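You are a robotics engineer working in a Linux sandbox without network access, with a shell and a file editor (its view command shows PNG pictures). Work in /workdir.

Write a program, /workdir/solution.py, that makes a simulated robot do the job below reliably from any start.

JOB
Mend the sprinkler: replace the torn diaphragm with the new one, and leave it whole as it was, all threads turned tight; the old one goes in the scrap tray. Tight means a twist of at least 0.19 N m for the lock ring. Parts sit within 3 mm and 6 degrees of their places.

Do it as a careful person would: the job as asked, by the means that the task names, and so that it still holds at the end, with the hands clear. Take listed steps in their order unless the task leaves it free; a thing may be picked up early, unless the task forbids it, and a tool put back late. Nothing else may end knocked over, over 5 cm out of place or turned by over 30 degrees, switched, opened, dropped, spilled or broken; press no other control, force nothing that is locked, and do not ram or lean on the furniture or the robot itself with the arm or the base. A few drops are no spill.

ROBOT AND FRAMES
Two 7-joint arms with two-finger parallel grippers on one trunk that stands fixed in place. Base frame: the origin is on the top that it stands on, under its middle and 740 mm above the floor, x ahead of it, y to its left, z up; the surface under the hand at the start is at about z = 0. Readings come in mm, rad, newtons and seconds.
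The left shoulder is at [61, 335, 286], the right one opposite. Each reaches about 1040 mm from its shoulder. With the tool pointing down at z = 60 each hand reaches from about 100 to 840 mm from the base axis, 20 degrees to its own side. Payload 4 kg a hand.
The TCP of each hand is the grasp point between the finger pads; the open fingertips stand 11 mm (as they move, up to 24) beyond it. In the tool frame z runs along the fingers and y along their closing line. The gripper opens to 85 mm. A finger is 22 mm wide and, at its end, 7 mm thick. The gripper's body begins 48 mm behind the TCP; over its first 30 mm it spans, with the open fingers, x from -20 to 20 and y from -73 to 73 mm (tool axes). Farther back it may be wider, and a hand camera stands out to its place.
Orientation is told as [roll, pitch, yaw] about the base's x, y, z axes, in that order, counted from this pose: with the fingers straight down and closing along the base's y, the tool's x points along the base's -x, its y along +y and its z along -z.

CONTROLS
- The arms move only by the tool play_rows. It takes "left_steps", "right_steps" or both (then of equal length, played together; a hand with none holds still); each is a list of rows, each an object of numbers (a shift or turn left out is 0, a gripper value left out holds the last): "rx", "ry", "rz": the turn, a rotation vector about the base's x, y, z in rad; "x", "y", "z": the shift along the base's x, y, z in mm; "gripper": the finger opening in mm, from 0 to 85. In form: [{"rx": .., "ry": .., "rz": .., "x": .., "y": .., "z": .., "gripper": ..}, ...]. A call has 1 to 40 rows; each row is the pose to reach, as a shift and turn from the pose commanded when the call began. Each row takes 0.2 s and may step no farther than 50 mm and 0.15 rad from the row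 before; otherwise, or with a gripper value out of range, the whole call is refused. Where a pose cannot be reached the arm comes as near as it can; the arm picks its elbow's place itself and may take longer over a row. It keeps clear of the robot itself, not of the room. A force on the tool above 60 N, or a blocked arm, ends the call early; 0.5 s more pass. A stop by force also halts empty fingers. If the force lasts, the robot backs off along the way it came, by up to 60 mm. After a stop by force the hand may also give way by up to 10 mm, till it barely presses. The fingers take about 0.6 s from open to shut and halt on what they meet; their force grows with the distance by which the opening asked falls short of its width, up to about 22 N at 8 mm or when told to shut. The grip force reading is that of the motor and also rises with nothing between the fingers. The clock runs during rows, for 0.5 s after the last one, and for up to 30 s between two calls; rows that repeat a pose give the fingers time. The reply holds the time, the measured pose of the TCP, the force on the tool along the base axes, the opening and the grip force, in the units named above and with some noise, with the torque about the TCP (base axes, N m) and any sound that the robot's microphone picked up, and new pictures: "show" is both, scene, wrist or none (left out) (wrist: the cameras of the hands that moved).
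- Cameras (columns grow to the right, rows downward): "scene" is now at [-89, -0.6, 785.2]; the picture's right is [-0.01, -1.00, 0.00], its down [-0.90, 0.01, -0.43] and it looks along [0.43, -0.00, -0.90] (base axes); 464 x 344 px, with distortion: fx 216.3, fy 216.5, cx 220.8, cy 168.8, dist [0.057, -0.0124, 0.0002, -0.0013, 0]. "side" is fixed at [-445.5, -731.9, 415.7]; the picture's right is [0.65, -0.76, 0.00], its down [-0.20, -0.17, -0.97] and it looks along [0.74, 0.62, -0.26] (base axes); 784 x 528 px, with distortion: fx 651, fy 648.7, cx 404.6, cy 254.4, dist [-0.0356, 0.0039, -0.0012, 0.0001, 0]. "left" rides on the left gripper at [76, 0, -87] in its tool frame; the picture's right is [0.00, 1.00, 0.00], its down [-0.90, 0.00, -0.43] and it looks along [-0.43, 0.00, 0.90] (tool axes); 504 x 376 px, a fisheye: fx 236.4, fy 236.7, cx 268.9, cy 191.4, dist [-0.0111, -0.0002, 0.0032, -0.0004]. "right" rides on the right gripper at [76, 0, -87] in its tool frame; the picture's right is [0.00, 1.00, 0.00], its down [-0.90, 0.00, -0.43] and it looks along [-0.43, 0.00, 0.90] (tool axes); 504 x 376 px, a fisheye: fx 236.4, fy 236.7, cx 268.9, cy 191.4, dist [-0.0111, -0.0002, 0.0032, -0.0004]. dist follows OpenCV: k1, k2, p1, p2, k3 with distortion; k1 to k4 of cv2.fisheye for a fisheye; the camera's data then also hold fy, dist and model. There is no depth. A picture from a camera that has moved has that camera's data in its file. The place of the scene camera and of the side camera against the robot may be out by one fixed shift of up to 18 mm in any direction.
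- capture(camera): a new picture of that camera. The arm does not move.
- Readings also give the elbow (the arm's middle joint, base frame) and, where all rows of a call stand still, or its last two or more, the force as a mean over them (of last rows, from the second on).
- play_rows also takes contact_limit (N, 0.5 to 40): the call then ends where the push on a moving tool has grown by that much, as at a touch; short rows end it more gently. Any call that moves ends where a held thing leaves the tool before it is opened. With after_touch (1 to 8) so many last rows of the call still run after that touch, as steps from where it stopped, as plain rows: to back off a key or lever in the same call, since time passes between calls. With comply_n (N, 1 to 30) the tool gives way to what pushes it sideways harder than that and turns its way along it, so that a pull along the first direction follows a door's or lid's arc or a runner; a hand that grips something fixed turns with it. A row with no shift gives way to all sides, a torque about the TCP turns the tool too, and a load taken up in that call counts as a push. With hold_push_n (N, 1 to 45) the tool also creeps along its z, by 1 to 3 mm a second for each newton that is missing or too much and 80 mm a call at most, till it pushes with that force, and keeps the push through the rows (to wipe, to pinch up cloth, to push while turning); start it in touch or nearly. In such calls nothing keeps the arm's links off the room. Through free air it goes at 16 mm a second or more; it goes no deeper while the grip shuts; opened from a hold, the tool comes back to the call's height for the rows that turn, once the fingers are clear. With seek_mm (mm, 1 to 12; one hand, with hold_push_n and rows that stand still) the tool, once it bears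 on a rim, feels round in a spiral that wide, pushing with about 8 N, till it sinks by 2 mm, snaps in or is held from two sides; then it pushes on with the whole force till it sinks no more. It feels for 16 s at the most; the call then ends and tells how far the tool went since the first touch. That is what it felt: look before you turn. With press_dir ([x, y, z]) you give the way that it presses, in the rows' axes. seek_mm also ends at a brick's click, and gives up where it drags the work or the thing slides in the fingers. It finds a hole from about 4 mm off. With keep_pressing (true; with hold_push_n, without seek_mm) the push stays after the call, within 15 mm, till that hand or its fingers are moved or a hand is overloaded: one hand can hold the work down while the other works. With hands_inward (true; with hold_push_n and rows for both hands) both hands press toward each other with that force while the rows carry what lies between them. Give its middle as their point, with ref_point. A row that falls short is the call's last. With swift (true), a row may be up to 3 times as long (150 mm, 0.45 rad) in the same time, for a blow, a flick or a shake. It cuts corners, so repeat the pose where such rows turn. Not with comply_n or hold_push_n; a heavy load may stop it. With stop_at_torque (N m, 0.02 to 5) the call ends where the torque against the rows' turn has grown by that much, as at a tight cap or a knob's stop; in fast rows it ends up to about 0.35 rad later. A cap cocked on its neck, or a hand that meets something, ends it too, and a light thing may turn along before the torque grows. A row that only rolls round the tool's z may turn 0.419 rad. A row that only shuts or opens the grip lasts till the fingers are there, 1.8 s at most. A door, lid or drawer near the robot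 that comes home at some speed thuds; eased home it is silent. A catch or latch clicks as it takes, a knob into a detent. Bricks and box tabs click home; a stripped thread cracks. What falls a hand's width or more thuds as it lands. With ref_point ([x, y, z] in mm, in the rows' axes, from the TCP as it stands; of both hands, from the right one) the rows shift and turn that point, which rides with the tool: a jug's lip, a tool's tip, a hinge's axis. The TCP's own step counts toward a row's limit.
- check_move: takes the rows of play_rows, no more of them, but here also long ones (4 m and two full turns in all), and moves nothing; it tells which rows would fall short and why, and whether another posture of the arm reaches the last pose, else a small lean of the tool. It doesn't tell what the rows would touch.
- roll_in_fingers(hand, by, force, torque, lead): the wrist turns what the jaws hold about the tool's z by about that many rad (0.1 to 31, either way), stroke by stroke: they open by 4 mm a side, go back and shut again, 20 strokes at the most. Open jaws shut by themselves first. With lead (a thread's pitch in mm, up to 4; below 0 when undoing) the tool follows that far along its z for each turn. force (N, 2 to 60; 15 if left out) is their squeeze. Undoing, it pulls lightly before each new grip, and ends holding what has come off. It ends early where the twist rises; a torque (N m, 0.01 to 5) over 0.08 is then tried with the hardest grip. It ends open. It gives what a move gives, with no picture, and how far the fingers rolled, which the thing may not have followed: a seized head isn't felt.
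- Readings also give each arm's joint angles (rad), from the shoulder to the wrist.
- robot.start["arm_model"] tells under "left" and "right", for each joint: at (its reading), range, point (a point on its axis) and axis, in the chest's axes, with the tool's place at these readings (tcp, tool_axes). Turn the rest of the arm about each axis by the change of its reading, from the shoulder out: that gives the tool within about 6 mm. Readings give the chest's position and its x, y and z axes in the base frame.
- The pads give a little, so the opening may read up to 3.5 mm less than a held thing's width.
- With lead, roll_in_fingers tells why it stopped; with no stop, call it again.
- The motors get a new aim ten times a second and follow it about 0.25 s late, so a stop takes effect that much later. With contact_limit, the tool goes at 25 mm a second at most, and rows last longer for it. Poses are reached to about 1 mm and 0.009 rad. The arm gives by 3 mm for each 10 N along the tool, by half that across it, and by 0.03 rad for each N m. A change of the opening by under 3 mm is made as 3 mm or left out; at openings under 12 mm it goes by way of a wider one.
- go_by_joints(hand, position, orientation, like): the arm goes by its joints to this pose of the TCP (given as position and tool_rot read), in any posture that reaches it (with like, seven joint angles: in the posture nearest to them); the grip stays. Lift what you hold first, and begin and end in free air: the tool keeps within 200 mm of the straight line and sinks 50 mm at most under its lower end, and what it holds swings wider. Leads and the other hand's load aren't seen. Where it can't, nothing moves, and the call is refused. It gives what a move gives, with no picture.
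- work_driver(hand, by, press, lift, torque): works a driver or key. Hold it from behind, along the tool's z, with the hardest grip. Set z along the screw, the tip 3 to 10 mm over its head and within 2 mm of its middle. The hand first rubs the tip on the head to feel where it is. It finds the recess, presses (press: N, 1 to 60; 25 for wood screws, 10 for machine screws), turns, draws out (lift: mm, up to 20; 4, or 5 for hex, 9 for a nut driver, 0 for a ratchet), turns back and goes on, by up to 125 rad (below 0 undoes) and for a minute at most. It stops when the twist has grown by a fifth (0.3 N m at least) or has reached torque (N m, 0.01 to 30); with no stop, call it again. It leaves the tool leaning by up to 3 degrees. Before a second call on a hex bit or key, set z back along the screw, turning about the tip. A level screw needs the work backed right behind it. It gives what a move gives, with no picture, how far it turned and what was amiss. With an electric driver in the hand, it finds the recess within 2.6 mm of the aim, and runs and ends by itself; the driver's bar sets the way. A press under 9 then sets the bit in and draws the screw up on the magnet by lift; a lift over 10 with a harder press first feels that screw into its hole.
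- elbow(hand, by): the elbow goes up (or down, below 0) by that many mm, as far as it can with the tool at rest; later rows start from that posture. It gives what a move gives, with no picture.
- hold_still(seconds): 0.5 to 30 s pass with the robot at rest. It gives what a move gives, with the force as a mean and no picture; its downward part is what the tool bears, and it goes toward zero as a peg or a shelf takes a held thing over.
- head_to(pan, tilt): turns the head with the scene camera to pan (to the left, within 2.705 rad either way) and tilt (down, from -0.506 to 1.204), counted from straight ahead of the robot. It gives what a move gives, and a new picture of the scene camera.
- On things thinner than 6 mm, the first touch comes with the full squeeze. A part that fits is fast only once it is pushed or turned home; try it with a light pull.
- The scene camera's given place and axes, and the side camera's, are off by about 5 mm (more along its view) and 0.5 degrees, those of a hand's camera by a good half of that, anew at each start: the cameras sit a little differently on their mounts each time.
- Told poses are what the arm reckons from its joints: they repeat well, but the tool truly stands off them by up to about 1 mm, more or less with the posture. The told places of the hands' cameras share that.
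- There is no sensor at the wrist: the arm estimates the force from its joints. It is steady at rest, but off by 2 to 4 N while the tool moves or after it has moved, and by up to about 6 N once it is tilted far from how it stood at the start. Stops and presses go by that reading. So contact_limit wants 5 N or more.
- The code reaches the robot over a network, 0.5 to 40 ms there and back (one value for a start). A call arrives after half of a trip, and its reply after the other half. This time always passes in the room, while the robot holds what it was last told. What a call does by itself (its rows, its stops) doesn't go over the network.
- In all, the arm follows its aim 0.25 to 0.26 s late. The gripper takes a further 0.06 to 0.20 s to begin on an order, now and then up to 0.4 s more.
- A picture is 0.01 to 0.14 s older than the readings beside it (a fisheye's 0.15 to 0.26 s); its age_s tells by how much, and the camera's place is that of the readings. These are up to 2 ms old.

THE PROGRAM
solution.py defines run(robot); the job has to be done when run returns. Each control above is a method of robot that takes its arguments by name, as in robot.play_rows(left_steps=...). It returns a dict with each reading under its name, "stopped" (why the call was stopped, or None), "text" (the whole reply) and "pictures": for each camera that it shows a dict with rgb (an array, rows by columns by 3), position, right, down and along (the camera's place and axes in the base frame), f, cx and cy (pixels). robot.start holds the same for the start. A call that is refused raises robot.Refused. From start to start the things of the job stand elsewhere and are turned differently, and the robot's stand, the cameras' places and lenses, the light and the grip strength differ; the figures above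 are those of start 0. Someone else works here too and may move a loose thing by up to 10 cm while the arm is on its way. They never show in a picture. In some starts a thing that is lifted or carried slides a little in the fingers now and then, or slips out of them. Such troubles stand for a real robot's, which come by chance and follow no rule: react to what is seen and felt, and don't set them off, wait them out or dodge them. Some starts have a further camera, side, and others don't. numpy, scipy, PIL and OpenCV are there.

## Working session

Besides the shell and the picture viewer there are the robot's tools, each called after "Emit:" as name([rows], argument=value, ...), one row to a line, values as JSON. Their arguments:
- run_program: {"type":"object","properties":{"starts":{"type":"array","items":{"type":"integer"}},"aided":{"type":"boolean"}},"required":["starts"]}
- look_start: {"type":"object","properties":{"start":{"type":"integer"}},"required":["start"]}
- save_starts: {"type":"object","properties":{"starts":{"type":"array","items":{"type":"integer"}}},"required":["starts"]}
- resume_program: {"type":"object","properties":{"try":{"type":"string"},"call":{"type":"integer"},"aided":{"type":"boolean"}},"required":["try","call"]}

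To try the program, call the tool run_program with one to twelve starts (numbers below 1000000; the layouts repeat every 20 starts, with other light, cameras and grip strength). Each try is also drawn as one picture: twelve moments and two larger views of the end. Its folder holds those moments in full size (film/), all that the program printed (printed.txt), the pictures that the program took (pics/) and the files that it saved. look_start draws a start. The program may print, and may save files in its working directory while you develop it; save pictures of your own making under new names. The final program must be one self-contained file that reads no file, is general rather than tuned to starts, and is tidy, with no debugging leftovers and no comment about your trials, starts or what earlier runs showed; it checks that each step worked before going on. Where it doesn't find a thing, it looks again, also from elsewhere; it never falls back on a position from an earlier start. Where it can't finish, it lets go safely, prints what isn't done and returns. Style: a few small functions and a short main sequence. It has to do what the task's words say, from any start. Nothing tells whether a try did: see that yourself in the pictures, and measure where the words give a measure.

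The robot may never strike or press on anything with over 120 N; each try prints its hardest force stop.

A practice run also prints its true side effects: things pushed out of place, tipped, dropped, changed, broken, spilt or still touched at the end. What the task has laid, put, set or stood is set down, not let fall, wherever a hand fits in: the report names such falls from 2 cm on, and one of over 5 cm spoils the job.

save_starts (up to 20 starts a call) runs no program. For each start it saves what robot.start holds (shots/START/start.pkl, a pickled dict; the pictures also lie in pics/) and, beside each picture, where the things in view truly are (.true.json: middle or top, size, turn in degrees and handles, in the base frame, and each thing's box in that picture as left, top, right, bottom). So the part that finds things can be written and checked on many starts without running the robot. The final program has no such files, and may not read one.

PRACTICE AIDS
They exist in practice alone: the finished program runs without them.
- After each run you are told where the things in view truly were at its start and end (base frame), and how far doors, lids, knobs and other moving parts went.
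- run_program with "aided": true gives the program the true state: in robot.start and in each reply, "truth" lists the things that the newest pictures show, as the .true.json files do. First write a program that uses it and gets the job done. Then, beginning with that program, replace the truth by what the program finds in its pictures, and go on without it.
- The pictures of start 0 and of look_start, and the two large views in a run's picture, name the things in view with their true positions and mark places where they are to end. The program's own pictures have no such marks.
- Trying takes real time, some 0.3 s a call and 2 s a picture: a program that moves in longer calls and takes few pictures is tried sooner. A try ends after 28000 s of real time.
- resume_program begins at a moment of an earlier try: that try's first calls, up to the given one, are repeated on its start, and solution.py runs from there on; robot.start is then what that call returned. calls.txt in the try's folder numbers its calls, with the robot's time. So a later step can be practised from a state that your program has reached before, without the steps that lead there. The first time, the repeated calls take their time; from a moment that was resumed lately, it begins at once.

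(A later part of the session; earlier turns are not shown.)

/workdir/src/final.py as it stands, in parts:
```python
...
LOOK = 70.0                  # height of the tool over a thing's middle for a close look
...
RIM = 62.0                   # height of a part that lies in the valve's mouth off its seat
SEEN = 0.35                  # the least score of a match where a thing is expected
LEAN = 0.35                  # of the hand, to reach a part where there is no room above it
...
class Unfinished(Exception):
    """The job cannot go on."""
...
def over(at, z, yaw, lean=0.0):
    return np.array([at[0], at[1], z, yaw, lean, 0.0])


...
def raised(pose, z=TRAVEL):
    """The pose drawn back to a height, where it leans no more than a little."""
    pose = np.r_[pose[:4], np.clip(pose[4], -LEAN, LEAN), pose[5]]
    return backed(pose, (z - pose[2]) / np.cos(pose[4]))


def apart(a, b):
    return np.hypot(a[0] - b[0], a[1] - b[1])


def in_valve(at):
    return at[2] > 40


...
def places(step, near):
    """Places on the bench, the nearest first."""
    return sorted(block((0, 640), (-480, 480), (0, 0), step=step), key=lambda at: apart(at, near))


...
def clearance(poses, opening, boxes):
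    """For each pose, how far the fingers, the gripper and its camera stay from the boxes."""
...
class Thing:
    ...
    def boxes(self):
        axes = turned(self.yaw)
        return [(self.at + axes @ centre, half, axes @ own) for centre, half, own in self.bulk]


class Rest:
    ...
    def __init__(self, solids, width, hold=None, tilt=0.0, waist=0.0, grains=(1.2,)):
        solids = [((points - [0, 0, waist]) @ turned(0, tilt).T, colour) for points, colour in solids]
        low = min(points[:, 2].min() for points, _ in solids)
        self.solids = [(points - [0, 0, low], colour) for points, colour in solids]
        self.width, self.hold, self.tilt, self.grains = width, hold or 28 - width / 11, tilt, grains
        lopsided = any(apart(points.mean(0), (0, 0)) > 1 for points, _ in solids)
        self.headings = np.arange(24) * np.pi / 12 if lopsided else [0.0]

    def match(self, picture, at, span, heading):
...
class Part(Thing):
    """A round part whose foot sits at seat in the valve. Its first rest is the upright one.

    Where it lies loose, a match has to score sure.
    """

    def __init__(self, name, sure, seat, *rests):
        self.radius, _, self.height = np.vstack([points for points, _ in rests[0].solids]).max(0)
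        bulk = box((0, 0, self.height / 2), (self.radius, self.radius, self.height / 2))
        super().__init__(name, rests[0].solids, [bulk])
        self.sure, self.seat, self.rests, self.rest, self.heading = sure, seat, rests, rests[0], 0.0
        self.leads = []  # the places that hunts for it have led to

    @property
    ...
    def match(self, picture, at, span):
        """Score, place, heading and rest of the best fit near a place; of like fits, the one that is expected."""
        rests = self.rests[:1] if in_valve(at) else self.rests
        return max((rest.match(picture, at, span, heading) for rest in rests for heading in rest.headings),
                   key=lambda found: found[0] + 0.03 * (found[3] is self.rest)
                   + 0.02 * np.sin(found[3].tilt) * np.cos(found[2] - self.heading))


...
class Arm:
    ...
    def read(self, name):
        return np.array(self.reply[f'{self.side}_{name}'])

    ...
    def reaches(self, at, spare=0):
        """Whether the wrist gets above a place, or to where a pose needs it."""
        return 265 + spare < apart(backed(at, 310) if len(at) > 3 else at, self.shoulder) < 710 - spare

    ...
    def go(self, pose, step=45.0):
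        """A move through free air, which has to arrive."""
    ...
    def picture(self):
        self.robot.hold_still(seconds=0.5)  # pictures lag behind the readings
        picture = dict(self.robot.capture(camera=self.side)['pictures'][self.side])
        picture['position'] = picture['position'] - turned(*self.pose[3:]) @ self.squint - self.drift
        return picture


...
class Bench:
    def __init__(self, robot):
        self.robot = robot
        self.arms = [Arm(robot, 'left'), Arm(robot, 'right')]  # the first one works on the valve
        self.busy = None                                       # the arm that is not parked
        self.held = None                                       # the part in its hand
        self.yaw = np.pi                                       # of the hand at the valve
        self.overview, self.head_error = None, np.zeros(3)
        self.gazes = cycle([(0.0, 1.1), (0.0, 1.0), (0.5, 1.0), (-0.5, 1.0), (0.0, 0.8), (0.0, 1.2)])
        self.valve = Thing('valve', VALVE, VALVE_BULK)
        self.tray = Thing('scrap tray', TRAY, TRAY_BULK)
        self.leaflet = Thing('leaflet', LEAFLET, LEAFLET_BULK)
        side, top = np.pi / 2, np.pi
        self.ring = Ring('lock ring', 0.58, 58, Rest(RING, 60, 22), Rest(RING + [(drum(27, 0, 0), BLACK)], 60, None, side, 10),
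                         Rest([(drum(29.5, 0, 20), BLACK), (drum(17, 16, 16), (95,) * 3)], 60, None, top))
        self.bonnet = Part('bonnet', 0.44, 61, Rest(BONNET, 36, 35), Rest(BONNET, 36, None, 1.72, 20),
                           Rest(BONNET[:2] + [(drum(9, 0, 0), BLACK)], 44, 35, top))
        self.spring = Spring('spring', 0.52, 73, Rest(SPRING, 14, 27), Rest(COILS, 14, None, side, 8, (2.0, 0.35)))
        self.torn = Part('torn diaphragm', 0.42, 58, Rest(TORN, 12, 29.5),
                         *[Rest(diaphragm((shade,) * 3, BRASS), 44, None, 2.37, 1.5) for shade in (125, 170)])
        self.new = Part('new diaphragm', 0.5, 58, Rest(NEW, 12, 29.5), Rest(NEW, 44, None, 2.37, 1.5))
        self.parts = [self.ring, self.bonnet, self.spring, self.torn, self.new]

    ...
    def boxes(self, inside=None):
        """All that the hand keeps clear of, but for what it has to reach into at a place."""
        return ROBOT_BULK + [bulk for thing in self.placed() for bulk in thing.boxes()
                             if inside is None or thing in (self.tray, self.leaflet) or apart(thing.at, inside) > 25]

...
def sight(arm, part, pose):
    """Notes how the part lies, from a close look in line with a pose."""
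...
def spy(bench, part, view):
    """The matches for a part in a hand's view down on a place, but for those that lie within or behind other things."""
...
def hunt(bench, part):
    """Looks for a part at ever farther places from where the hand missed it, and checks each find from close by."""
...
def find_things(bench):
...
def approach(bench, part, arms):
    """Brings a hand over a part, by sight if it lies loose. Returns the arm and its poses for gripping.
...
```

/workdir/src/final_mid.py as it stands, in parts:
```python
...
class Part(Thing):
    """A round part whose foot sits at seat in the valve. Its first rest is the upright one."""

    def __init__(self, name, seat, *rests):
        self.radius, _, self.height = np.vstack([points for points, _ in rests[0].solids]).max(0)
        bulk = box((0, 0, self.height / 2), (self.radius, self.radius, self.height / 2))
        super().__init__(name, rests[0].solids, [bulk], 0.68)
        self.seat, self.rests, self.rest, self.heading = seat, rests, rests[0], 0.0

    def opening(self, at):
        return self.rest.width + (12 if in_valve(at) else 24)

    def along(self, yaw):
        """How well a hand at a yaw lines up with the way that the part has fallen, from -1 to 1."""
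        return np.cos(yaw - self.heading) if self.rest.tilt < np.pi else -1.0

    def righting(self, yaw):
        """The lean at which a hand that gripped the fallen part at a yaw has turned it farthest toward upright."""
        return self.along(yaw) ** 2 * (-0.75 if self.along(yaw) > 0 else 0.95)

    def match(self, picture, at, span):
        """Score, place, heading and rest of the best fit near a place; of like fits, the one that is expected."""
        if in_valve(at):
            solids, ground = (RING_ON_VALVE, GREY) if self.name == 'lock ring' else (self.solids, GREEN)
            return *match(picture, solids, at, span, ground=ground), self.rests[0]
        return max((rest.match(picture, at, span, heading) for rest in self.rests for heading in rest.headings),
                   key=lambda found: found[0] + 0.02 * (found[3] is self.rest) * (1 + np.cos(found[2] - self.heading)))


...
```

```bash
cd /workdir; sed -n 640,960p src/final.py; cat build.sh; cat src/dev.py
```

```text
        shift = np.r_[answer[:2] - bench.valve.at[:2], 0]
        arm.squint, bench.head_error = arm.squint + np.r_[answer[2:], 0], bench.head_error - shift
        for thing in bench.placed():
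            thing.at = thing.at + shift
        if np.linalg.norm(shift) < 2 and misfit.sum() < 2:
            return
    raise Unfinished('the valve could not be made out from close by')


def sight(arm, part, pose):
    """Notes how the part lies, from a close look in line with a pose."""
    arm.go(raised(pose, part.at[2] + part.height / 2 + LOOK))
    score, at, part.heading, part.rest = part.match(arm.picture(), part.at, 15)
    if (score < SEEN or apart(at, part.at) > 4) if in_valve(at) else score < part.sure:
        raise Lost
    if not in_valve(at):
        part.at = at


def spy(bench, part, view):
    """The matches for a part in a hand's view down on a place, but for those that lie within or behind other things."""
    arms = sorted(bench.arms, key=lambda arm: arm is not bench.busy)
    try:
        arm, pose = bench.stance(arms, part, np.r_[view[:2], TRAVEL - part.rest.hold], [0.0])
        bench.travel(arm, pose)
    except Blocked:
        return []
    arm.grip(85)
    picture = arm.picture()
    middle, found = (pose[:3] + picture['position']) / 2, []
    for step in block((-100, 100), (-100, 100), (0, 0), step=50):
        score, at, *how = part.match(picture, bench.floor(middle + step), 25)
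        hidden = gap(np.linspace(at + [0, 0, 15], picture['position']), bench.boxes()).min() < 2
        if apart(at, middle) < 125 and at[0] < 620 and abs(at[1]) < 440 and not hidden:
            found.append((score, bench.floor(at), *how))
    if apart(middle, bench.valve.at) < 80:
        found += [part.match(picture, bench.seat(part), 2), part.match(picture, bench.valve.at + [0, 0, RIM], 20)]
    return ranked(found)


def hunt(bench, part):
    """Looks for a part at ever farther places from where the hand missed it, and checks each find from close by."""
    missed, part.at, bench.held = bench.busy.pose, None, None
    for view in (missed, *places(120, missed)):
        for score, at, heading, rest in spy(bench, part, view):
            if score > part.sure - 0.05 and sum(apart(at, other) < 20 for other in part.leads) < 3:
                part.leads.append(at)
                part.at, part.heading, part.rest = at, heading, rest
                with suppress(Lost, Blocked):
                    return approach(bench, part, bench.arms)
                part.at = None
    raise Unfinished(f'the {part.name} is nowhere to be seen and reached')


def find_things(bench):
    clear_view(bench)
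    survey(bench)
    centre(bench)
    if bench.new.at is None:
        hunt(bench, bench.new)
    for part in bench.parts[:-1]:
        part.at = bench.seat(part)


# ---------------------------------------------------------------- moving parts

def approach(bench, part, arms):
    """Brings a hand over a part, by sight if it lies loose. Returns the arm and its poses for gripping.

    Where there is room, a loose part is first gripped crosswise, which centres it for the grip that carries it.
    """
    for attempt in range(5):
        if in_valve(part.at) and apart(part.at, bench.valve.at) < 5:
            part.at = bench.seat(part)
        at, heading, rest = part.at, part.heading, part.rest
        arm, pose = bench.fallen_stance(arms, part) if part.fallen else bench.stance(arms, part, at)
        poses = [pose]
        if not (part.fallen or in_valve(at) or pose[4]):
            across = max(bench.swing(arm, part, at, pose[3]), key=lambda yaw: abs(yaw - pose[3]))
            poses.insert(0, over(pose, pose[2], across))
        bench.travel(arm, poses[0])
        arm.grip(part.opening(at))
        if not in_valve(at):
            sight(arm, part, poses[0])
        if apart(at, part.at) < 5 and (attempt > 1 or part.rest is rest and np.cos(part.heading - heading) > 0.9):
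            part.heading, part.rest = heading, rest
            return arm, [pose + np.r_[part.at - at, 0, 0, 0] for pose in poses]
    raise Lost


def take(bench, part, arms):
    """Picks a part up. Returns the arm, and the lean at which its hand is to set the part down."""
    arm, (*crosswise, pose) = approach(bench, part, arms)
    first = (*crosswise, pose)[0]
    arm.go(backed(first, 40))
    if arm.move(first, step=5, contact_limit=10) and arm.pose[2] > first[2] + 4:
        raise Lost
    if crosswise:
        arm.clasp(part.rest.width)
        arm.grip(part.opening(part.at))
        arm.go(pose)
    arm.clasp(None if part.fallen else part.rest.width)
    part.at, bench.held = None, part
    arm.go(backed(pose, 25), step=8)
    arm.go(raised(pose))
    return arm, part.righting(pose[3]) if part.fallen else pose[4]


def lower(bench, arm, part, at, lean=0.0):
    """Carries the part to a place and lowers it till it touches. Returns how much too high it stands."""
    pose = bench.stance([arm], part, at, [lean])[1]
    bench.travel(arm, pose)
    arm.clasp()
    arm.go(backed(pose, 35))
    arm.move(backed(pose, -6), step=3, contact_limit=6)
    return arm.pose[2] - pose[2]


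def let_go(bench, arm, part, at):
    """Opens the hand, and looks whether the part stays where it was put."""
    arm.grip(part.opening(at))
    part.at, part.yaw, bench.held = at, arm.pose[3], None
    part.heading = part.yaw + np.pi * (arm.pose[4] > 0)
    sight(arm, part, arm.pose)


def lay_aside(bench, arm, part, arms, lean=0.0):
    for at in islice(bench.spots(part, arms), 12):
        with suppress(Blocked):
            if lower(bench, arm, part, at, lean) < (25 if part.fallen else 8):
                return let_go(bench, arm, part, at)
    raise Unfinished(f'no free place for the {part.name}')


def tray_floor(bench, arm, part):
    """The middle of the tray's floor, seen afresh with the part in the hand."""
    tray = bench.tray
    for _ in range(4):
        pose = bench.stance([arm], part, tray.at, [0.0])[1]
        bench.travel(arm, pose)
        arm.go(raised(pose, 20 + LOOK))
        picture = arm.picture()
        score, at, yaw = ranked(match(picture, TRAY, tray.at, 110, 2.5, tray.yaw + turn)
                                for turn in np.arange(-0.6, 0.7, 0.1))[0]
        moved, tray.at, tray.yaw = apart(at, tray.at), at, yaw
        if score < SEEN:
            tray.at = None
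            survey(bench)
        elif moved < 10:
            return at + [0, 0, 4]
    raise Unfinished('the scrap tray could not be made out from close by')


def bring(bench, part, goal=None):
    """Moves a part into the valve or the tray, or just out of the way. A part that is awkwardly held or will not
    go in is laid aside and taken afresh; one that is lost is looked for."""
    for _ in range(10):
        arms = sorted(bench.arms, key=lambda arm: not arm.reaches((goal or bench.valve).at))
        try:
            arm, lean = take(bench, part, arms)
            if goal and arm is arms[0] and not (part.fallen or lean):
                at = tray_floor(bench, arm, part) if goal is bench.tray else bench.seat(part)
                if lower(bench, arm, part, at) < (2.5 if in_valve(at) else 8):
                    return let_go(bench, arm, part, at)
            lay_aside(bench, arm, part, {arm, arms[0]}, lean)
        except Lost:
            hunt(bench, part)
        if not goal and not in_valve(part.at):
            return
    raise Unfinished(f'the {part.name} would not go to its place')


# ---------------------------------------------------------------- the lock ring

def span_ring(bench, z):
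    """Puts the open fingers round the ring on the valve. Returns the arm and the yaws that it can turn between."""
    arm, seat = bench.arms[0], bench.seat(bench.ring)
    low, high = bench.swing(arm, bench.ring, seat, bench.yaw)
    if high - low < 0.5:
        raise Unfinished('no room to turn the lock ring')
    bench.travel(arm, over(seat, z, bench.yaw))
    arm.grip(bench.ring.opening(seat))
    arm.go(over(seat, z + 45, bench.yaw))
    if arm.move(over(seat, z, bench.yaw), step=5, contact_limit=10):
        raise Unfinished('the fingers do not go round the lock ring')
    return arm, low, high


def unscrew(bench):
    """Turns the ring stroke by stroke, till a light pull lifts it.

    The ring leads the hand round the valve's axis, which tells that axis more exactly than the camera does.
    """
    ring, valve = bench.ring, bench.valve
    top = ring.seat + ring.rest.hold
    arm, low, high = span_ring(bench, top - THREAD)
    with suppress(Lost):  # a ring that is gone from the fingers is off its thread, too
        for z in np.arange(top - THREAD, top + 0.6 * THREAD, (high - low) * RISE):
            arm.go(over(valve.at, z, low))
            arm.clasp(ring.rest.width)
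            start, z = arm.read('position'), z + (high - low) * RISE
            arm.move(over(valve.at, z, high))
            shift = 0.2 * (high - low) * (pivot(start, arm.read('position'), high - low) - valve.at)
            valve.at, arm.drift = valve.at + shift, arm.drift - shift
            fast = arm.move(over(arm.pose, z + 6, high), step=2, contact_limit=8)
            if not fast:
                arm.move(over(valve.at, min(z, top), high))
            arm.grip(ring.opening(ring.at))
            if not fast:
                return
        raise Unfinished('the lock ring does not come free')


def twist_home(arm, seat, low):
    """Turns on in small steps while the twist grows. Returns whether the ring took the full twist."""
    twists = []
    while len(twists) < 25 and arm.pose[3] > low - 0.2 and max(twists, default=0) < TIGHT:
        arm.move(over(seat, arm.pose[2], arm.pose[3] - 0.02))
        twists.append(arm.read('torque')[2])
    return twists[-1] >= TIGHT or (len(twists) == 25 and np.mean(twists[-10:]) > 0.3)


def screw_down(bench):
    """Turns the ring stroke by stroke. Returns whether it came tight at the end of its thread."""
    ring, seat = bench.ring, bench.seat(bench.ring)
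    top, wound, tight = seat[2] + ring.rest.hold, 0.0, False
    arm, low, high = span_ring(bench, top)
    while not tight and wound * RISE < 1.6 * THREAD:
        arm.go(over(seat, arm.pose[2], high))
        arm.clasp(ring.rest.width)
        z = top - min(THREAD, (wound + high - low) * RISE)
        if arm.move(over(seat, z, low), stop_at_torque=0.42) or wound * RISE > THREAD:
            tight = twist_home(arm, seat, low)
        wound += high - arm.pose[3]
        arm.grip(ring.opening(seat))
    return tight and wound * RISE > 0.85 * THREAD


def lock(bench):
    """Screws the ring on and looks at the result; a ring that jams or does not catch is taken off and set on anew."""
    arm = bench.arms[0]
    for _ in range(3):
        bring(bench, bench.ring, bench.valve)
        with suppress(Lost):
            if screw_down(bench):
                arm.go(over(arm.pose, 75 + LOOK, arm.pose[3]))
                score, at, _ = match(arm.picture(), CAP, bench.valve.at, 10)
                if score > SEEN and apart(at, bench.valve.at) < 3:
                    return
        unscrew(bench)
        bring(bench, bench.ring)
    raise Unfinished('the lock ring does not come tight')


def leave(bench):
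    """Sets down what is still held, and takes the hand away."""
    arm, troubles = bench.busy, (Unfinished, Lost, bench.robot.Refused)
    with suppress(*troubles):
        if bench.held:
            lay_aside(bench, arm, bench.held, [arm])
    with suppress(*troubles):
        if bench.held:
            arm.move(raised(arm.pose, bench.held.rest.hold - 3), step=4, contact_limit=6)
        if arm:
            arm.release()
        bench.withdraw()


def run(robot):
    bench = Bench(robot)
    steps = [('find the things', find_things),
             ('unscrew the lock ring', unscrew),
             ('lay the lock ring aside', bring, bench.ring),
             ('lay the bonnet aside', bring, bench.bonnet),
             ('lay the spring aside', bring, bench.spring),
             ('put the torn diaphragm in the tray', bring, bench.torn, bench.tray),
             ('fit the new diaphragm', bring, bench.new, bench.valve),
             ('fit the spring', bring, bench.spring, bench.valve),
             ('fit the bonnet', bring, bench.bonnet, bench.valve),
             ('screw the lock ring tight', lock)]
    for done, (_, step, *things) in enumerate(steps):
        try:
            step(bench, *things)
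        except (Unfinished, Lost, robot.Refused) as trouble:
            print(f'Stopped: {str(trouble) or "a part is not where it belongs"}.',
                  'Not done:', '; '.join(name for name, *_ in steps[done:]))
            break
    leave(bench)
#!/bin/bash
cd /workdir; cat src/final.py src/dev.py $2 > solution.py; sed -i "s/^CHAOS = .*/CHAOS = ${1:-0.0}/" solution.py; python3 -m py_compile solution.py


# ================================================================ development logging
import pickle, time, traceback, json
np.set_printoptions(precision=2, suppress=True, linewidth=200)
VERBOSE = False
CHAOS = 0.0
_rng = np.random.default_rng(int(time.time()))
_LOG, _TXT, _T = [], [], dict(truth={}, depth=0, time=0, bench=None)
_NAMES = {'lock ring': 'lock ring', 'bonnet': 'valve bonnet', 'spring': 'valve spring', 'torn diaphragm': 'torn diaphragm', 'new diaphragm': 'diaphragm', 'scrap tray': 'scrap tray'}
def _say(*a):
    _TXT.append('%6.1f ' % _T['time'] + '  ' * _T['depth'] + ' '.join(str(x) for x in a))
def _show(x):
    if isinstance(x, Thing): return x.name
    if isinstance(x, Arm): return x.side
    if isinstance(x, Bench): return ''
    if isinstance(x, Rest): return 'tilt%d' % np.degrees(x.tilt)
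    if isinstance(x, dict): return 'pic'
    if isinstance(x, (float, np.floating)): return '%.2f' % x
    if isinstance(x, (list, tuple, set)):
        if len(x) and isinstance(list(x)[0], tuple): return 'solids'
        return '(' + ','.join(_show(y) for y in x) + ')'
    return str(x)
def _wrap(f, name, quiet=False):
    def g(*a, **k):
        if not quiet: _say(name, *[_show(x) for x in a])
        _T['depth'] += 1
        try:
            r = f(*a, **k)
        except Exception as e:
            _T['depth'] -= 1; _say('!!', name, type(e).__name__, str(e)[:150]); raise
        _T['depth'] -= 1
        if r is not None: _say('=', name, _show(r))
        return r
    return g
for _n in 'survey centre sight hunt take lower let_go lay_aside tray_floor bring unscrew twist_home screw_down lock leave'.split():
    if _n in globals(): globals()[_n] = _wrap(globals()[_n], _n)
search = _wrap(search, 'search', True)
_match, _ranked = match, ranked
def match(*a, **k):
    r = _match(*a, **k)
    if len(a) == 4 and a[3] in (35, 10): _say('= fit %.2f' % r[0], r[1])
    return r
def _mw(_pm):
    def _m(self, pic, at, span):
        r = _pm(self, pic, at, span)
        if span == 15 and traceback.extract_stack()[-2].name == 'sight': _say('= fit %.2f' % r[0], r[1], 'rest %d heading %d' % (self.rests.index(r[3]), np.degrees(r[2])) if r[3] is not self.rests[0] else '')
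        return r
    return _m
for _c in (Part, Ring, Spring): _c.match = _mw(_c.match)
def ranked(m):
    r = _ranked(m)
    if traceback.extract_stack()[-2].name in ('spy', 'tray_floor'): _say('= best', *[_show(x) for x in r[:2]])
    return r
for _n in 'swing door'.split(): setattr(Bench, _n, _wrap(getattr(Bench, _n), _n, True))
_route = Bench.route
def _r(self, arm, goal):
    r = _route(self, arm, goal)
    if len(r) > 1: _say('VIA', arm.pose, r[0], r[1])
    return r
Bench.route = _r
_init = Bench.__init__
def _i(self, robot): _init(self, robot); _T['bench'] = self
Bench.__init__ = _i
def _foot(t): return np.array([*t['centre'][:2], t['foot_top_z'][0]], float)
class _Spy:
    def __init__(s, robot): s._r = robot; s.start = robot.start; s.Refused = robot.Refused
    def __getattr__(s, name):
        def call(**k):
            b = _T['bench']; arm = b.busy if b else None
            before = arm.read('joint angles') if arm else None
            drop = False
            if name == 'play_rows' and b.held and len(k) == 1 and arm.pose[2] > 110 and 'gripper' not in k[arm.side + '_steps'][0] and _T.get('drops', 0) < 5 and not b.held.fallen and _rng.random() < CHAOS:
                rows = k[arm.side + '_steps']; rows = rows[:_rng.integers(0, len(rows))] or [dict(x=0., y=0., z=0.)]
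                a = _rng.uniform(0, 6.28); v = _rng.uniform(8, 22); w = min(85, b.held.rest.width + 25)
                if arm.pose[2] + rows[-1]['z'] > 130:
                    rows = rows + [dict(rows[-1], x=rows[-1]['x'] + v * n * np.cos(a), y=rows[-1]['y'] + v * n * np.sin(a), gripper=w) for n in (1, 2)]
                    k = {arm.side + '_steps': rows}; drop = True; _T['drops'] = _T.get('drops', 0) + 1
            try:
                r = getattr(s._r, name)(**k)
                if drop: r = dict(r, stopped='chaos: the held thing left the tool'); _say('DROP', b.held.name)
            except s.Refused as e:
                _say('REFUSED', name, str(e)[:150]); raise
            _T['time'] = r.get('time', _T['time']); _T['calls'] = _T.get('calls', 0) + 1
            ex = [l for l in r['text'].split('\n') if l.strip() and not l.startswith(('left_', 'right_', 'chest', 'head', 'time', 'stops so far', 'stopped in')) and 'joints allow' not in l and 'changed by as much' not in l]
            if ex and name != 'capture': _say('NOTE', name, [e[:150] for e in ex])
            if name == 'go_by_joints' and arm and k['hand'] == arm.side and k['position'][2] < 300:
                d = np.abs(np.array(r[arm.side + '_joint angles']) - before).max()
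                if d > 0.4: _say('POSTURE', '%.2f' % d, before, np.array(r[arm.side + '_joint angles']), arm.side)
            if name == 'play_rows' and arm:
                rows = k.get(arm.side + '_steps', [{}]); g = lambda n: np.array(r[arm.side + '_' + n])
                opts = {o: v for o, v in k.items() if not o.endswith('_steps')}
                if VERBOSE and arm.pose[2] < 100 or opts or r['stopped'] or (0 < abs(rows[-1].get('rz', 0)) < 0.03 and arm.pose[2] < 100) or ('gripper' in rows[0] and 66 < arm.pose[2] < 84):
                    _say('. #%d' % _T['calls'], list(opts.values()) or rows[0].get('gripper', ''), np.array([rows[-1].get(c, 0) for c in ('x', 'y', 'z', 'rz')]) if VERBOSE else '', 'STOP ' + r['stopped'].split(': ')[-1][:22] if r['stopped'] else '', g('position'), 'yaw %.3f' % g('tool_rot')[2], 'w', g('width'), 'F', g('contact_force'), 'Tz', g('torque')[2])
            if name == 'capture':
                cam = k['camera']; T = {t['name']: t for t in r.get('truth', [])}
                stack = [f.name for f in traceback.extract_stack() if f.name not in ('g', 'call', 'picture')]
                held = {p.name: None if p.at is None else p.at.copy() for p in b.parts}; held['things'] = [(t.at.copy(), t.yaw) if t.at is not None else None for t in (b.valve, b.tray, b.leaflet)]
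                pic = dict(r['pictures'][cam]); pic['rgb'] = cv2.imencode('.png', pic['rgb'])[1]
                _LOG.append(dict(tag='/'.join(stack[-2:]), pic=pic, truth=T, side=cam, time=_T['time'], pose=arm.pose.copy() if arm else None, squint=arm.squint.copy() if arm else None, drift=arm.drift.copy() if arm else None, parts=held, call=_T['calls'], depth=list(_TXT[-3:])))
                _say('PIC', len(_LOG) - 1, '#%d' % _T['calls'], cam, *['%s%s%s' % (n.split()[-1][:3] if 'torn' not in n else 'torn', _foot(t).astype(int).tolist(), '/%d' % t['tilt'] if t['tilt'] > 2 else '') for n, t in T.items() if n in _NAMES.values()])
            return r
        return call
_run = run
def run(robot):
    t0 = time.process_time()
    try:
        _run(_Spy(robot))
    except Exception:
        _say(traceback.format_exc()); print(traceback.format_exc()[-700:])
    finally:
        b = _T['bench']
        _say('END cpu %.0f' % (time.process_time() - t0), 'valve', b.valve.at, 'squint', [a.squint for a in b.arms], b.arms[0].side)
        pickle.dump(_LOG, open('log2.pkl', 'wb')); open('trace.txt', 'w').write('\n'.join(_TXT) + '\n')
```

```bash
cd /workdir; cat tr.py; cat rep.sh; cat dl.py; ls runs | tail -15; cat t25.py; cat t26.py
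```

```text
# compact story of a run from the first drop on
import sys,re
T=open(f'/workdir/runs/{sys.argv[1]}/trace.txt').read().split('\n')
t0=float(sys.argv[2]) if len(sys.argv)>2 else 0; t1=float(sys.argv[3]) if len(sys.argv)>3 else 1e9
key={'lock':'rin','bonnet':'bon','spring':'spr','torn':'torn','new':'dia'}; part='rin'; hunting=0; last=''; lo=''
for l in T:
    w=l.split()
    if len(w)<2: continue
    try: t=float(w[0])
    except: print(l); continue
    if w[1]=='bring': part=key[w[2]]
    if not t0<=t<=t1: continue
    s=' '.join(w[1:]).replace('[ ','[').replace(' ]',']')
    if w[1]=='PIC':
        m=re.search(part+r'\[[^]]*\](/\d+)?',s); last='P%s %s %s'%(w[2],w[3],m.group(0) if m else '-'); continue
    if w[1]=='hunt': hunting=1; views=[]; continue
    if hunting and s.startswith('= best'): views.append(s.split('(')[1].split(',')[0]); best=s; continue
    if hunting and (w[1] in('take','bring','leave','!!','screw_down') ):
        print(' ',w[0],'hunt',len(views),'views',max(views,default=''),'last',views[-1:],best.split('(')[1][:50] if views else '',last); hunting=0
    if s.startswith('= fit'): print(' ',w[0],s,last)
    elif w[1] in('bring','DROP','NOTE','REFUSED','lock','screw_down','unscrew') or s.startswith(('= take','= screw')) or (w[1]=='!!' and w[2] in('take','lower','bring')): print(w[0],s[:130])
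    elif w[1]=='lower': lo=' '.join(w[2:3]+w[4:])[-34:]
    elif s.startswith('= lower'): print(' ',w[0],'lower',lo,'->',w[3])
#!/bin/bash
# one line of events for each run
for d in /workdir/runs/$1*/; do python3 - "$d" <<'P'
import sys,re
d=sys.argv[1]
try: T=open(d+'trace.txt').read().split('\n')
except: print(d,'no trace'); sys.exit()
out=[]; seat=[]; fits=[]; part=''; goal=''
for l in T:
    w=l.split()
    if len(w)<2: continue
    if w[1]=='lower': part=w[3][:3]; goal=float(re.findall(r'([-\d.]+)\s*\]',l)[0])
    if w[1]=='=' and w[2]=='lower':
        if goal>40: seat.append('%s%+.1f'%(part,float(w[3])))
        elif abs(float(w[3]))>2: out.append('%s-down%+.1f'%(part,float(w[3])))
    if w[1]=='=' and w[2]=='fit': fits.append(float(w[3]))
    if w[1]=='!!' and w[2] in('take','lower','let_go','tray_floor','unscrew','screw_down','centre','survey','hunt'): out.append('%s:%s@%s'%(w[2],w[3],w[0]))
    if w[1]=='hunt': out.append('HUNT-'+w[2])
    if w[1] in('NOTE','REFUSED'): out.append(' '.join(w[:12])[:110])
    if w[1]=='=' and w[2] in('screw_down',) and w[3]!='True': out.append('SCREW-FAIL')
    if w[1]=='END': end=' '.join(w[0:1]+w[5:8]+w[-1:])
    if 'Traceback' in l: out.append('CRASH')
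print(d.split('/')[-2],end,'minfit %.2f'%min(fits,default=0),'|',*seat,'|',*out)
P
done
import pickle,glob,numpy as np,cv2
from ds import foot,crop,start_truth
def logs(pat):
    for f in sorted(glob.glob(f'/workdir/runs/{pat}/log2.pkl')):
        L=pickle.load(open(f,'rb'))
        for e in L:
            e['pic']['rgb']=cv2.imdecode(e['pic']['rgb'],1)
            for k in ('position','right','down','along','dist'): e['pic'][k]=np.array(e['pic'][k],float)
            if e['squint'] is not None and e['side']!='scene':
                y=e['pose'][3]; e['pic']['position']=e['pic']['position']-np.array([[np.cos(y),-np.sin(y),0],[np.sin(y),np.cos(y),0],[0,0,1]])@e['squint']-e.get('drift',0)
        yield f.split('/')[3],L
026_start47
027_start23
027_start34
027_start41
027_start47
028_start23
028_start34
028_start41
028_start47
029_start23
029_start30
029_start34
029_start35
029_start39
029_start47
# glitter detector for the spring
from dl import *
import sys,collections,os
exec(open('src/final.py').read())
np.set_printoptions(precision=2,suppress=True,linewidth=220)
class Stub: start=pickle.load(open('shots/0/start.pkl','rb'))
BOARD=False
def bench_of(n,e,skip):
    b=Bench(Stub); N={'lock ring':b.ring,'valve bonnet':b.bonnet,'valve spring':b.spring,'torn diaphragm':b.torn,'diaphragm':b.new}
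    T=start_truth(int(n.split('start')[1])%20)
    for th,m in ((b.valve,'lock ring'),(b.tray,'scrap tray'),(b.leaflet,'leaflet')):
        t=e['truth'].get(m,T[m]) if th is b.tray else T[m]
        th.at=np.r_[t['centre'][:2],0.]; th.yaw=np.radians(t['yaw'])
    for m,p in N.items():
        t=e['truth'].get(m); p.at=None if not t or m==skip else np.r_[t['centre'][:2],max(0,t['foot_top_z'][0])]
    return b
def data(name):
    f='d_%s.pkl'%name.replace(' ','_')
    if os.path.exists(f): return pickle.load(open(f,'rb'))
    TR,FA=[],[]
    for n,L in logs('02[0-9]_*'):
        E=[e for e in L if e['pose'] is not None and e['side']!='scene']; c=collections.Counter()
        for e in E:
            t=e['truth'].get(name); mid=(e['pose'][:3]+e['pic']['position'])/2; close=e['pose'][2]<140
            if t and t['centre'][2]<35 and (apart(t['centre'],backed(e['pose'],(8-e['pose'][2])/np.cos(e['pose'][4])))<25 if close else apart(t['centre'],mid)<110):
                k=(close,10<t['tilt']<170); c[k]+=1
                if c[k]<=12: TR.append((n,e))
        H=[e for e in E if e['pose'][2]>150 and 'spy' in e['tag']]; FA+=[(n,e) for e in H[::max(1,len(H)//10)]]
    pickle.dump((TR,FA),open(f,'wb')); return TR,FA
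def evaluate(name,f,show=False):
    TR,FA=data(name); R=collections.defaultdict(list); F=[]
    for n,e in TR:
        t=e['truth'][name]; b=bench_of(n,e,name); at=b.floor(np.r_[t['centre'][:2],0.])
        s,p=f(e['pic'],at+[5,-5,0],15)[:2]
        near=gap(at[None]+[0,0,5],b.boxes())[0]<22
        R['close' if e['pose'][2]<140 else 'far','lying' if 10<t['tilt']<170 else 'up','near' if near else 'tray' if at[2]==4 else ''].append((s,apart(p,at)))
    for k in sorted(R):
        v=np.array(R[k]); print('  ',*k,len(v),'score',np.percentile(v[:,0],[0,10,50]),'pos',np.percentile(v[:,1],[50,90,100]))
    for n,e in FA:
        b=bench_of(n,e,name); t=e['truth'].get(name); pic=e['pic']; mid=(e['pose'][:3]+pic['position'])/2
        for step in block((-100,100),(-100,100),(0,0),step=50):
            s,at=f(pic,b.floor(mid+step),25)[:2]
            if b.floor(at)[2]==at[2] and (at[2]<12 or BOARD) and apart(at,mid)<125 and at[0]<620 and abs(at[1])<440 and (not t or apart(at,t['centre'])>40) and gap(np.linspace(at+[0,0,15],pic['position']),b.boxes()).min()>=2: F.append((s,pic,at))
    F.sort(key=lambda x:-x[0]); print('   false',len(FA),np.array([x[0] for x in F])[[0,1,2,5,10,20,40]])
    if show:
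        from montage import montage
        cv2.imwrite('v/a.png',montage([cv2.resize(crop(p,a+[0,0,8],30,2),(120,120)) for s,p,a in F[:30]],10))
if __name__=='__main__':
  for s1,s2,r,pw in ((2,1.5,7,1),(1.2,1.5,7,1),(3,1.5,7,1),(2,1.5,7,.5),(2,2.5,7,1)):
    print(s1,s2,r,pw); C={}
    def f(pic,at,span):
        if id(pic) not in C:
            C.clear(); g=np.float32(pic['rgb']).mean(2); fine=cv2.GaussianBlur(np.abs(g-cv2.GaussianBlur(g,(0,0),s1)),(0,0),s2)
            C[id(pic)]=dict(pic,rgb=np.dstack([-120*(fine/12)**pw]*3))
        return match(C[id(pic)],[(drum(r,3,12),BLACK)],at,span)
    evaluate('valve spring',f)
import t25
from t25 import *
b=Bench(Stub); src=open('src/final.py').read()
TR,FA=data('valve spring')
for sp in (4,6,9):
    exec(src.replace("super().match(picture, at, 1)","super().match(picture, at, %d)"%sp)); b=Bench(Stub); b.spring.rest=None
    C=collections.defaultdict(list)
    for n,e in TR:
        t=e['truth']['valve spring']; at=np.r_[t['centre'][:2],0.]; r=b.spring.match(e['pic'],at+[5,-5,0],15)
        C['close' if e['pose'][2]<140 else 'far',float(np.sign(round(e['pose'][4],1))),'lying' if 10<t['tilt']<170 else 'up'].append((r[0],(r[3].tilt>0)!=(10<t['tilt']<170),apart(r[1],at)))
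    print(sp)
    for k in sorted(C): v=np.array(C[k]); print('  ',k,len(v),'wrong',int(v[:,1].sum()),'score',np.percentile(v[:,0],[0,10,50]),'pos',np.percentile(v[:,2],[50,90,100]))
```

```bash
cd /workdir; grep -v '^ *[0-9.]* *\. #' runs/029_start39/trace.txt | grep -n -A60 'DROP' | cut -c1-190 | sed -n 1,150p
```

```text
30: 172.4       DROP lock ring
31- 173.5       NOTE play_rows ['heard: thud']
32- 174.4     !! lower Lost 
33- 174.4   !! lay_aside Lost 
34- 174.4   hunt  lock ring
35- 180.2     PIC 7 #92 left
36- 180.2     = best (0.77,[ 207.41 -225.75    0.  ],0.00,tilt180) (0.73,[ 207.27 -225.27    0.  ],0.00,tilt0)
37- 186.2     VIA [ 191.7  -216.4   165.      1.66    0.      0.  ] [ 200.   -120.    165.      1.66    0.      0.  ] [ 168.13 -179.21  165.     -0.87   -0.35    0.  ]
38- 194.0     POSTURE 0.52 [ 0.89  0.65 -0.9   1.79  1.01  0.9   1.74] [ 1.2   0.51 -0.39  1.79  0.64  0.68  2.02] left
39- 194.9     sight left lock ring [ 200.85 -217.99   26.     -0.87   -0.6     0.  ]
40- 197.0       PIC 8 #100 left
41- 197.0       = fit 0.80 [ 207.34 -226.62    0.  ] rest 2 heading 0
42- 197.0   = hunt (left,([ 200.78 -218.85   26.     -0.87   -0.6     0.  ]))
43- 197.0 bring  bonnet
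44- 197.0   take  bonnet (left,right)
45- 204.9     POSTURE 0.52 [ 1.14  0.19  0.12  2.18 -0.04  0.78  0.35] [ 0.7   0.22 -0.39  2.17  0.12  0.78  0.18] left
46- 212.8   = take (left,0.00)
47- 212.8   lay_aside  left bonnet (left) 0.00
48- 212.8     lower  left bonnet [320.  40.   0.] 0.00
49: 216.8       DROP bonnet
50- 217.9       NOTE play_rows ['heard: thud']
51- 219.1     !! lower Lost 
52- 219.1   !! lay_aside Lost 
53- 219.1   hunt  bonnet
54- 224.0     PIC 9 #121 left
55- 224.0     = best (0.81,[329.93  41.67   0.  ],0.00,tilt0) (0.37,[376.42 -20.5    0.  ],3.40,tilt98)
56- 224.0     = swing (-0.38,2.32)
57- 230.6     sight left bonnet [329.93  41.67  35.     2.32   0.     0.  ]
58- 232.5       PIC 10 #128 left
59- 232.5       = fit 0.83 [330.35  41.56   0.  ] 
60- 232.5   = hunt (left,([330.35  41.56  35.     2.32   0.     0.  ],[330.35  41.56  35.     0.82   0.     0.  ]))
61- 232.5 bring  spring
62- 232.5   take  spring (left,right)
63- 243.8   = take (left,0.00)
64- 243.8   lay_aside  left spring (left) 0.00
65- 243.8     lower  left spring [340. -20.   0.] 0.00
66- 253.9     = lower -0.40
67- 253.9     let_go  left spring [340. -20.   0.]
68- 255.0       sight left spring [339.9  -19.9   26.6    1.79  -0.     0.  ]
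69- 256.9         PIC 11 #147 left
70- 256.9         = fit 0.82 [341.3 -22.1   0. ] 
71- 256.9 bring  torn diaphragm scrap tray
72- 256.9   take  torn diaphragm (left,right)
73- 268.1   = take (left,0.00)
74- 268.1   tray_floor  left torn diaphragm
75- 273.8     PIC 12 #162 left
76- 273.8     = best (0.46,[ 334.16 -129.7     0.  ],1.56) (0.38,[ 333.91 -130.77    0.  ],1.66)
77- 273.8   = tray_floor [ 334.16 -129.7     4.  ]
78- 273.8   lower  left torn diaphragm [ 334.16 -129.7     4.  ]
79- 282.0   = lower -0.20
80- 282.0   let_go  left torn diaphragm [ 334.16 -129.7     4.  ]
81- 283.3     sight left torn diaphragm [ 334.5 -130.1   33.3    2.4   -0.    -0. ]
82- 285.2       PIC 13 #172 left
83- 285.2       = fit 0.80 [ 333.89 -129.41    4.  ] 
84- 285.2 bring  new diaphragm valve
85- 285.2   take  new diaphragm (left,right)
86- 285.2     = swing (-0.97,1.58)
87- 291.9     sight left new diaphragm [ 137.8  -150.03   29.5     1.58    0.      0.  ]
88- 293.8       PIC 14 #179 left
89- 293.8       = fit 0.87 [ 133.67 -148.16    0.  ] 
90- 306.7   = take (left,0.00)
91- 306.7   lower  left new diaphragm [209.89  70.25  58.  ]
92- 317.2   = lower 0.40
93- 317.2   let_go  left new diaphragm [209.89  70.25  58.  ]
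94- 318.3     sight left new diaphragm [210.1   69.8   87.9    1.79   0.     0.  ]
95- 320.2       PIC 15 #197 left
96- 320.2       = fit 0.64 [209.87  71.53  58.  ] 
97- 320.2 bring  spring valve
98- 320.2   take  spring (left,right)
99- 320.2     = swing (1.19,2.24)
100- 324.6     sight left spring [341.3  -22.1   27.     1.19   0.     0.  ]
101- 326.4       PIC 16 #204 left
102- 326.4       = fit 0.81 [339.57 -22.33   0.  ] 
103- 337.5   = take (left,0.00)
104- 337.5   lower  left spring [209.89  70.25  73.  ]
105: 337.5     DROP spring
106- 338.6     NOTE play_rows ['heard: thud']
107- 339.9   !! lower Lost 
108- 339.9   hunt  spring
109- 345.3     PIC 17 #220 left
110- 345.3     = best (0.84,[288.12 -16.71   0.  ],0.00,tilt0) (0.56,[288.94 -15.81   0.  ],0.00,tilt0)
111- 352.0     = door [320.     0.   165.     1.82   0.     0.  ]
112- 359.3     = door [320.     0.   165.     3.48   0.     0.  ]
113- 368.9     sight right spring [291.49 -15.51  28.84   3.48  -0.2    0.  ]
114- 370.8       PIC 18 #232 right
115- 370.8       = fit 0.57 [292.56 -21.27   0.  ] rest 1 heading 344
116- 373.4     = door [320.     0.   165.     3.48   0.     0.  ]
117- 381.0     = door [360.   -40.   165.     2.76   0.     0.  ]
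118- 390.9     sight left spring [298.28 -23.59  29.49   2.76  -0.35   0.  ]
119- 393.0       PIC 19 #244 left
120- 393.0       = fit 0.60 [285.91 -18.15   0.  ] rest 1 heading 330
121- 399.3     sight left spring [291.96 -16.89  29.49   3.35  -0.35   0.  ]
122- 401.4       PIC 20 #251 left
123- 401.4       = fit 0.56 [286.01 -14.34   0.  ] rest 1 heading 14
124- 401.4   = hunt (left,([292.05 -13.09  29.49   3.35  -0.35   0.  ]))
125- 401.4   take  spring (left,right)
126- 406.7     sight left spring [292.05 -13.06  29.49   3.35  -0.35   0.  ]
127- 408.8       PIC 21 #258 left
128- 408.8       = fit 0.56 [287.9 -15.5   0. ] rest 1 heading 255
129- 414.4     sight left spring [287.9  -15.5   26.73   3.35   0.     0.  ]
130- 416.4       PIC 22 #265 left
131- 416.4       = fit 0.74 [288.22 -16.51   0.  ] 
132- 418.2     = door [280.     0.   165.     3.35   0.     0.  ]
133- 425.7     = door [320.     0.   165.     3.48   0.     0.  ]
134- 434.9     sight right spring [291.59 -15.31  28.84   3.48  -0.2    0.  ]
135- 436.8       PIC 23 #277 right
136- 436.8       = fit 0.59 [292.67 -21.86   0.  ] rest 1 heading 330
137- 439.3     = door [320.     0.   165.     3.48   0.     0.  ]
138- 447.0     = door [360.   -40.   165.     2.61   0.     0.  ]
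139- 456.6     sight left spring [297.97 -25.02  29.49   2.61  -0.35   0.  ]
140- 458.7       PIC 24 #289 left
141- 458.7       = fit 0.60 [291.31 -15.45   0.  ] rest 1 heading 45
142- 465.6     sight left spring [296.67 -12.39  29.49   3.66  -0.35   0.  ]
143- 467.8       PIC 25 #296 left
144- 467.8       = fit 0.56 [285.2  -16.02   0.  ] rest 1 heading 45
145- 467.8   !! take Lost 
146- 467.8   hunt  spring
147- 476.6     PIC 26 #302 left
148- 476.6     = best (0.86,[286.88 -17.09   0.  ],0.00,tilt0) (0.86,[286.95 -17.11   0.  ],0.00,tilt0)
149- 488.7     sight left spring [290.38 -16.35  28.84   3.35  -0.2    0.  ]
150- 490.6       PIC 27 #309 left
151- 490.6       = fit 0.61 [289.67 -21.31   0.  ] rest 1 heading 330
152- 496.7     sight left spring [295.37 -23.67  29.49   2.75  -0.35   0.  ]
153- 498.8       PIC 28 #316 left
154- 498.8       = fit 0.59 [285.49 -18.65   0.  ] rest 1 heading 330
155- 498.8   = hunt (left,([291.2  -21.01  29.49   2.75  -0.35   0.  ]))
156- 498.8   take  spring (left,right)
157- 505.0     sight left spring [291.54 -17.41  29.49   3.34  -0.35   0.  ]
158- 507.2       PIC 29 #323 left
159- 507.2       = fit 0.57 [285.42 -14.41   0.  ] rest 1 heading 14
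160- 512.4     sight left spring [291.45 -13.13  29.49   3.35  -0.35   0.  ]
161- 514.5       PIC 30 #330 left
162- 514.5       = fit 0.57 [287.26 -19.35   0.  ] rest 1 heading 14
163- 519.5     sight left spring [293.3  -18.09  29.49   3.35  -0.35   0.  ]
164- 521.6       PIC 31 #337 left
165- 521.6       = fit 0.59 [286.4  -16.45   0.  ] rest 1 heading 29
--
215: 660.5       DROP spring
216- 661.6       NOTE play_rows ['heard: thud']
217- 662.9     !! lower Lost 
218- 662.9   !! lay_aside Lost 
219- 662.9   hunt  spring
220- 667.8     PIC 39 #429 right
221- 667.8     = best (0.61,[402.13 -32.45   0.  ],0.26,tilt90) (0.60,[402.14 -32.45   0.  ],0.26,tilt90)
222- 674.9     = door [320.   -80.   165.     1.81   0.     0.  ]
223- 684.0     = door [360.   -40.   165.     3.53   0.     0.  ]
224- 694.3     sight left spring [389.   -37.78  29.49   3.53   0.35   0.  ]
225- 696.4       PIC 40 #441 left
226- 696.4       = fit 0.69 [398.95 -27.12   0.  ] rest 1 heading 300
227- 702.1     sight left spring [388.01 -36.13  29.49   3.83   0.35   0.  ]
```

```bash
cd /workdir; python3 - <<'E'
import re
s=open('src/final.py').read()
old=s[s.index("def sight(arm, part, pose):"):s.index("def spy(")]
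new='''def sight(bench, arm, part, pose):
    """Notes how the part lies, from a close look in line with a pose, or from upright if that view is less flat."""
    line = raised(pose, part.at[2] + part.height / 2 + LOOK)
    upright = over(part.at, line[2], line[3])
    roomy = clearance(np.linspace(line, upright, 4), arm.read('width'), bench.boxes()).min() > 10
    arm.go(line)
    if line[4] < -0.1 and roomy and arm.reaches(upright):
        arm.go(upright)
    score, at, part.heading, part.rest = part.match(arm.picture(), part.at, 15)
    if line[4] < -0.1:
        arm.go(line)
    if score < SEEN or in_valve(at) and apart(at, part.at) > 4:
        raise Lost
    if not in_valve(at):
        part.at = at


'''
s=s.replace(old,new)
old=s[s.index("def hunt(bench, part):"):s.index("def find_things(")]
new='''def hunt(bench, part):
    """Looks for a part at ever farther places from where the hand missed it, and checks the best finds from close by.

    The longer the hunt lasts, the less a find has to promise.
    """
    def promise(found):
        return found[0] - 0.12 * sum(apart(found[1], lead) < 20 for lead in part.leads)

    missed, part.at, bench.held, finds = bench.busy.pose, None, None, []
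    for count, view in enumerate((missed, *places(120, missed))):
        finds += spy(bench, part, view)
        while max(map(promise, finds), default=0) > max(SEEN, SURE - 0.01 * count):
            _, part.at, part.heading, part.rest = max(finds, key=promise)
            part.leads.append(part.at)
            with suppress(Lost, Blocked):
                approach(bench, part, bench.arms)
                return
            part.at = None
    raise Unfinished(f'the {part.name} is nowhere to be seen and reached')


'''
s=s.replace(old,new)
s=s.replace("sight(arm, part, poses[0])","sight(bench, arm, part, poses[0])").replace("sight(arm, part, arm.pose)","sight(bench, arm, part, arm.pose)")
s=s.replace("SEEN = 0.35                  # the least score of a match where a thing is expected","SEEN, SURE = 0.35, 0.62      # the least scores of a match: where a thing is expected, and anywhere")
s=s.replace('''Its first rest is the upright one.

    Where it lies loose, a match has to score sure.
    """
''','''Its first rest is the upright one."""
''')
s=s.replace("def __init__(self, name, sure, seat, *rests):","def __init__(self, name, seat, *rests):").replace("self.sure, self.seat, self.rests, self.rest, self.heading = sure, seat, rests, rests[0], 0.0","self.seat, self.rests, self.rest, self.heading = seat, rests, rests[0], 0.0")
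for a,b in (("'lock ring', 0.58, ","'lock ring', "),("'bonnet', 0.44, ","'bonnet', "),("'spring', 0.52, ","'spring', "),("'torn diaphragm', 0.42, ","'torn diaphragm', "),("'new diaphragm', 0.5, ","'new diaphragm', ")):
    assert a in s; s=s.replace(a,b)
s=s.replace("    for _ in range(10):\n        arms = sorted(bench.arms","    for _ in range(16):\n        arms = sorted(bench.arms")
open('src/final.py','w').write(s)
t=open('tr.py').read().replace("if hunting and s.startswith('= best'):","if hunting and s.startswith('= best') and '(' in s:")
open('tr.py','w').write(t)
E
python3 tr.py 029_start47 | tail -22 | cut -c1-200; grep -c . runs/029_start47/trace.txt; ls runs/028_start34; grep -i -E "fall|fell|drop|side" runs/028_start34/*.txt | grep -v trace.txt | cut -c1-300 | head
```

```text
  179.7 lower left ring [300. 80. 0.] 0.00 -> 0.00
  182.9 = fit 0.80 [300.14 79.97 0.] P7 #90 rin[300, 80, 0]
182.9 bring bonnet
194.7 = take (left,0.00)
  203.4 lower left [280. -20. 0.] 0.00 -> -0.10
  206.7 = fit 0.82 [279.51 -20.57 0.] P8 #109 bon[280, -21, 0]
206.7 bring spring
217.9 = take (left,0.00)
  227.0 lower left [320. 180. 0.] 0.00 -> -1.10
  230.1 = fit 0.81 [321.26 177.89 0.] P9 #128 spr[320, 180, 0]
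230.1 bring torn diaphragm scrap tray
241.8 = take (left,0.00)
  255.3 lower ft diaphragm [ 244.92 -154.51 4. ] -> -0.30
  258.3 = fit 0.81 [244.96 -153.55 4.] P11 #153 torn[245, -155, 4]
258.3 bring new diaphragm valve
  264.7 = fit 0.88 [107.52 -148.3 0.] P12 #160 dia[108, -150, 0]
276.9 = take (left,0.00)
277.7 DROP new diaphragm
279.6 NOTE play_rows ['heard: thud']
280.8 !! lower Lost
  874.2 hunt 38 views 0.61 last ['0.18'] 0.18,[610.03 402.55 0.],5.76,tilt135)  P52 #490 dia[93, 4, -1]/20
874.2 !! bring Unfinished the new diaphragm is nowhere to be seen and reached
229
calls.txt
film
film.png
log2.pkl
pics
printed.txt
solution.py
trace.txt
runs/028_start34/printed.txt:  File "solution.py", line 751, in lay_aside
runs/028_start34/printed.txt:    if lower(bench, arm, part, at, lean) < (25 if part.fallen else 8):
runs/028_start34/printed.txt:    return self.follow(self.robot.play_rows(**{f'{self.side}_steps': rows}, **options), pose)
```

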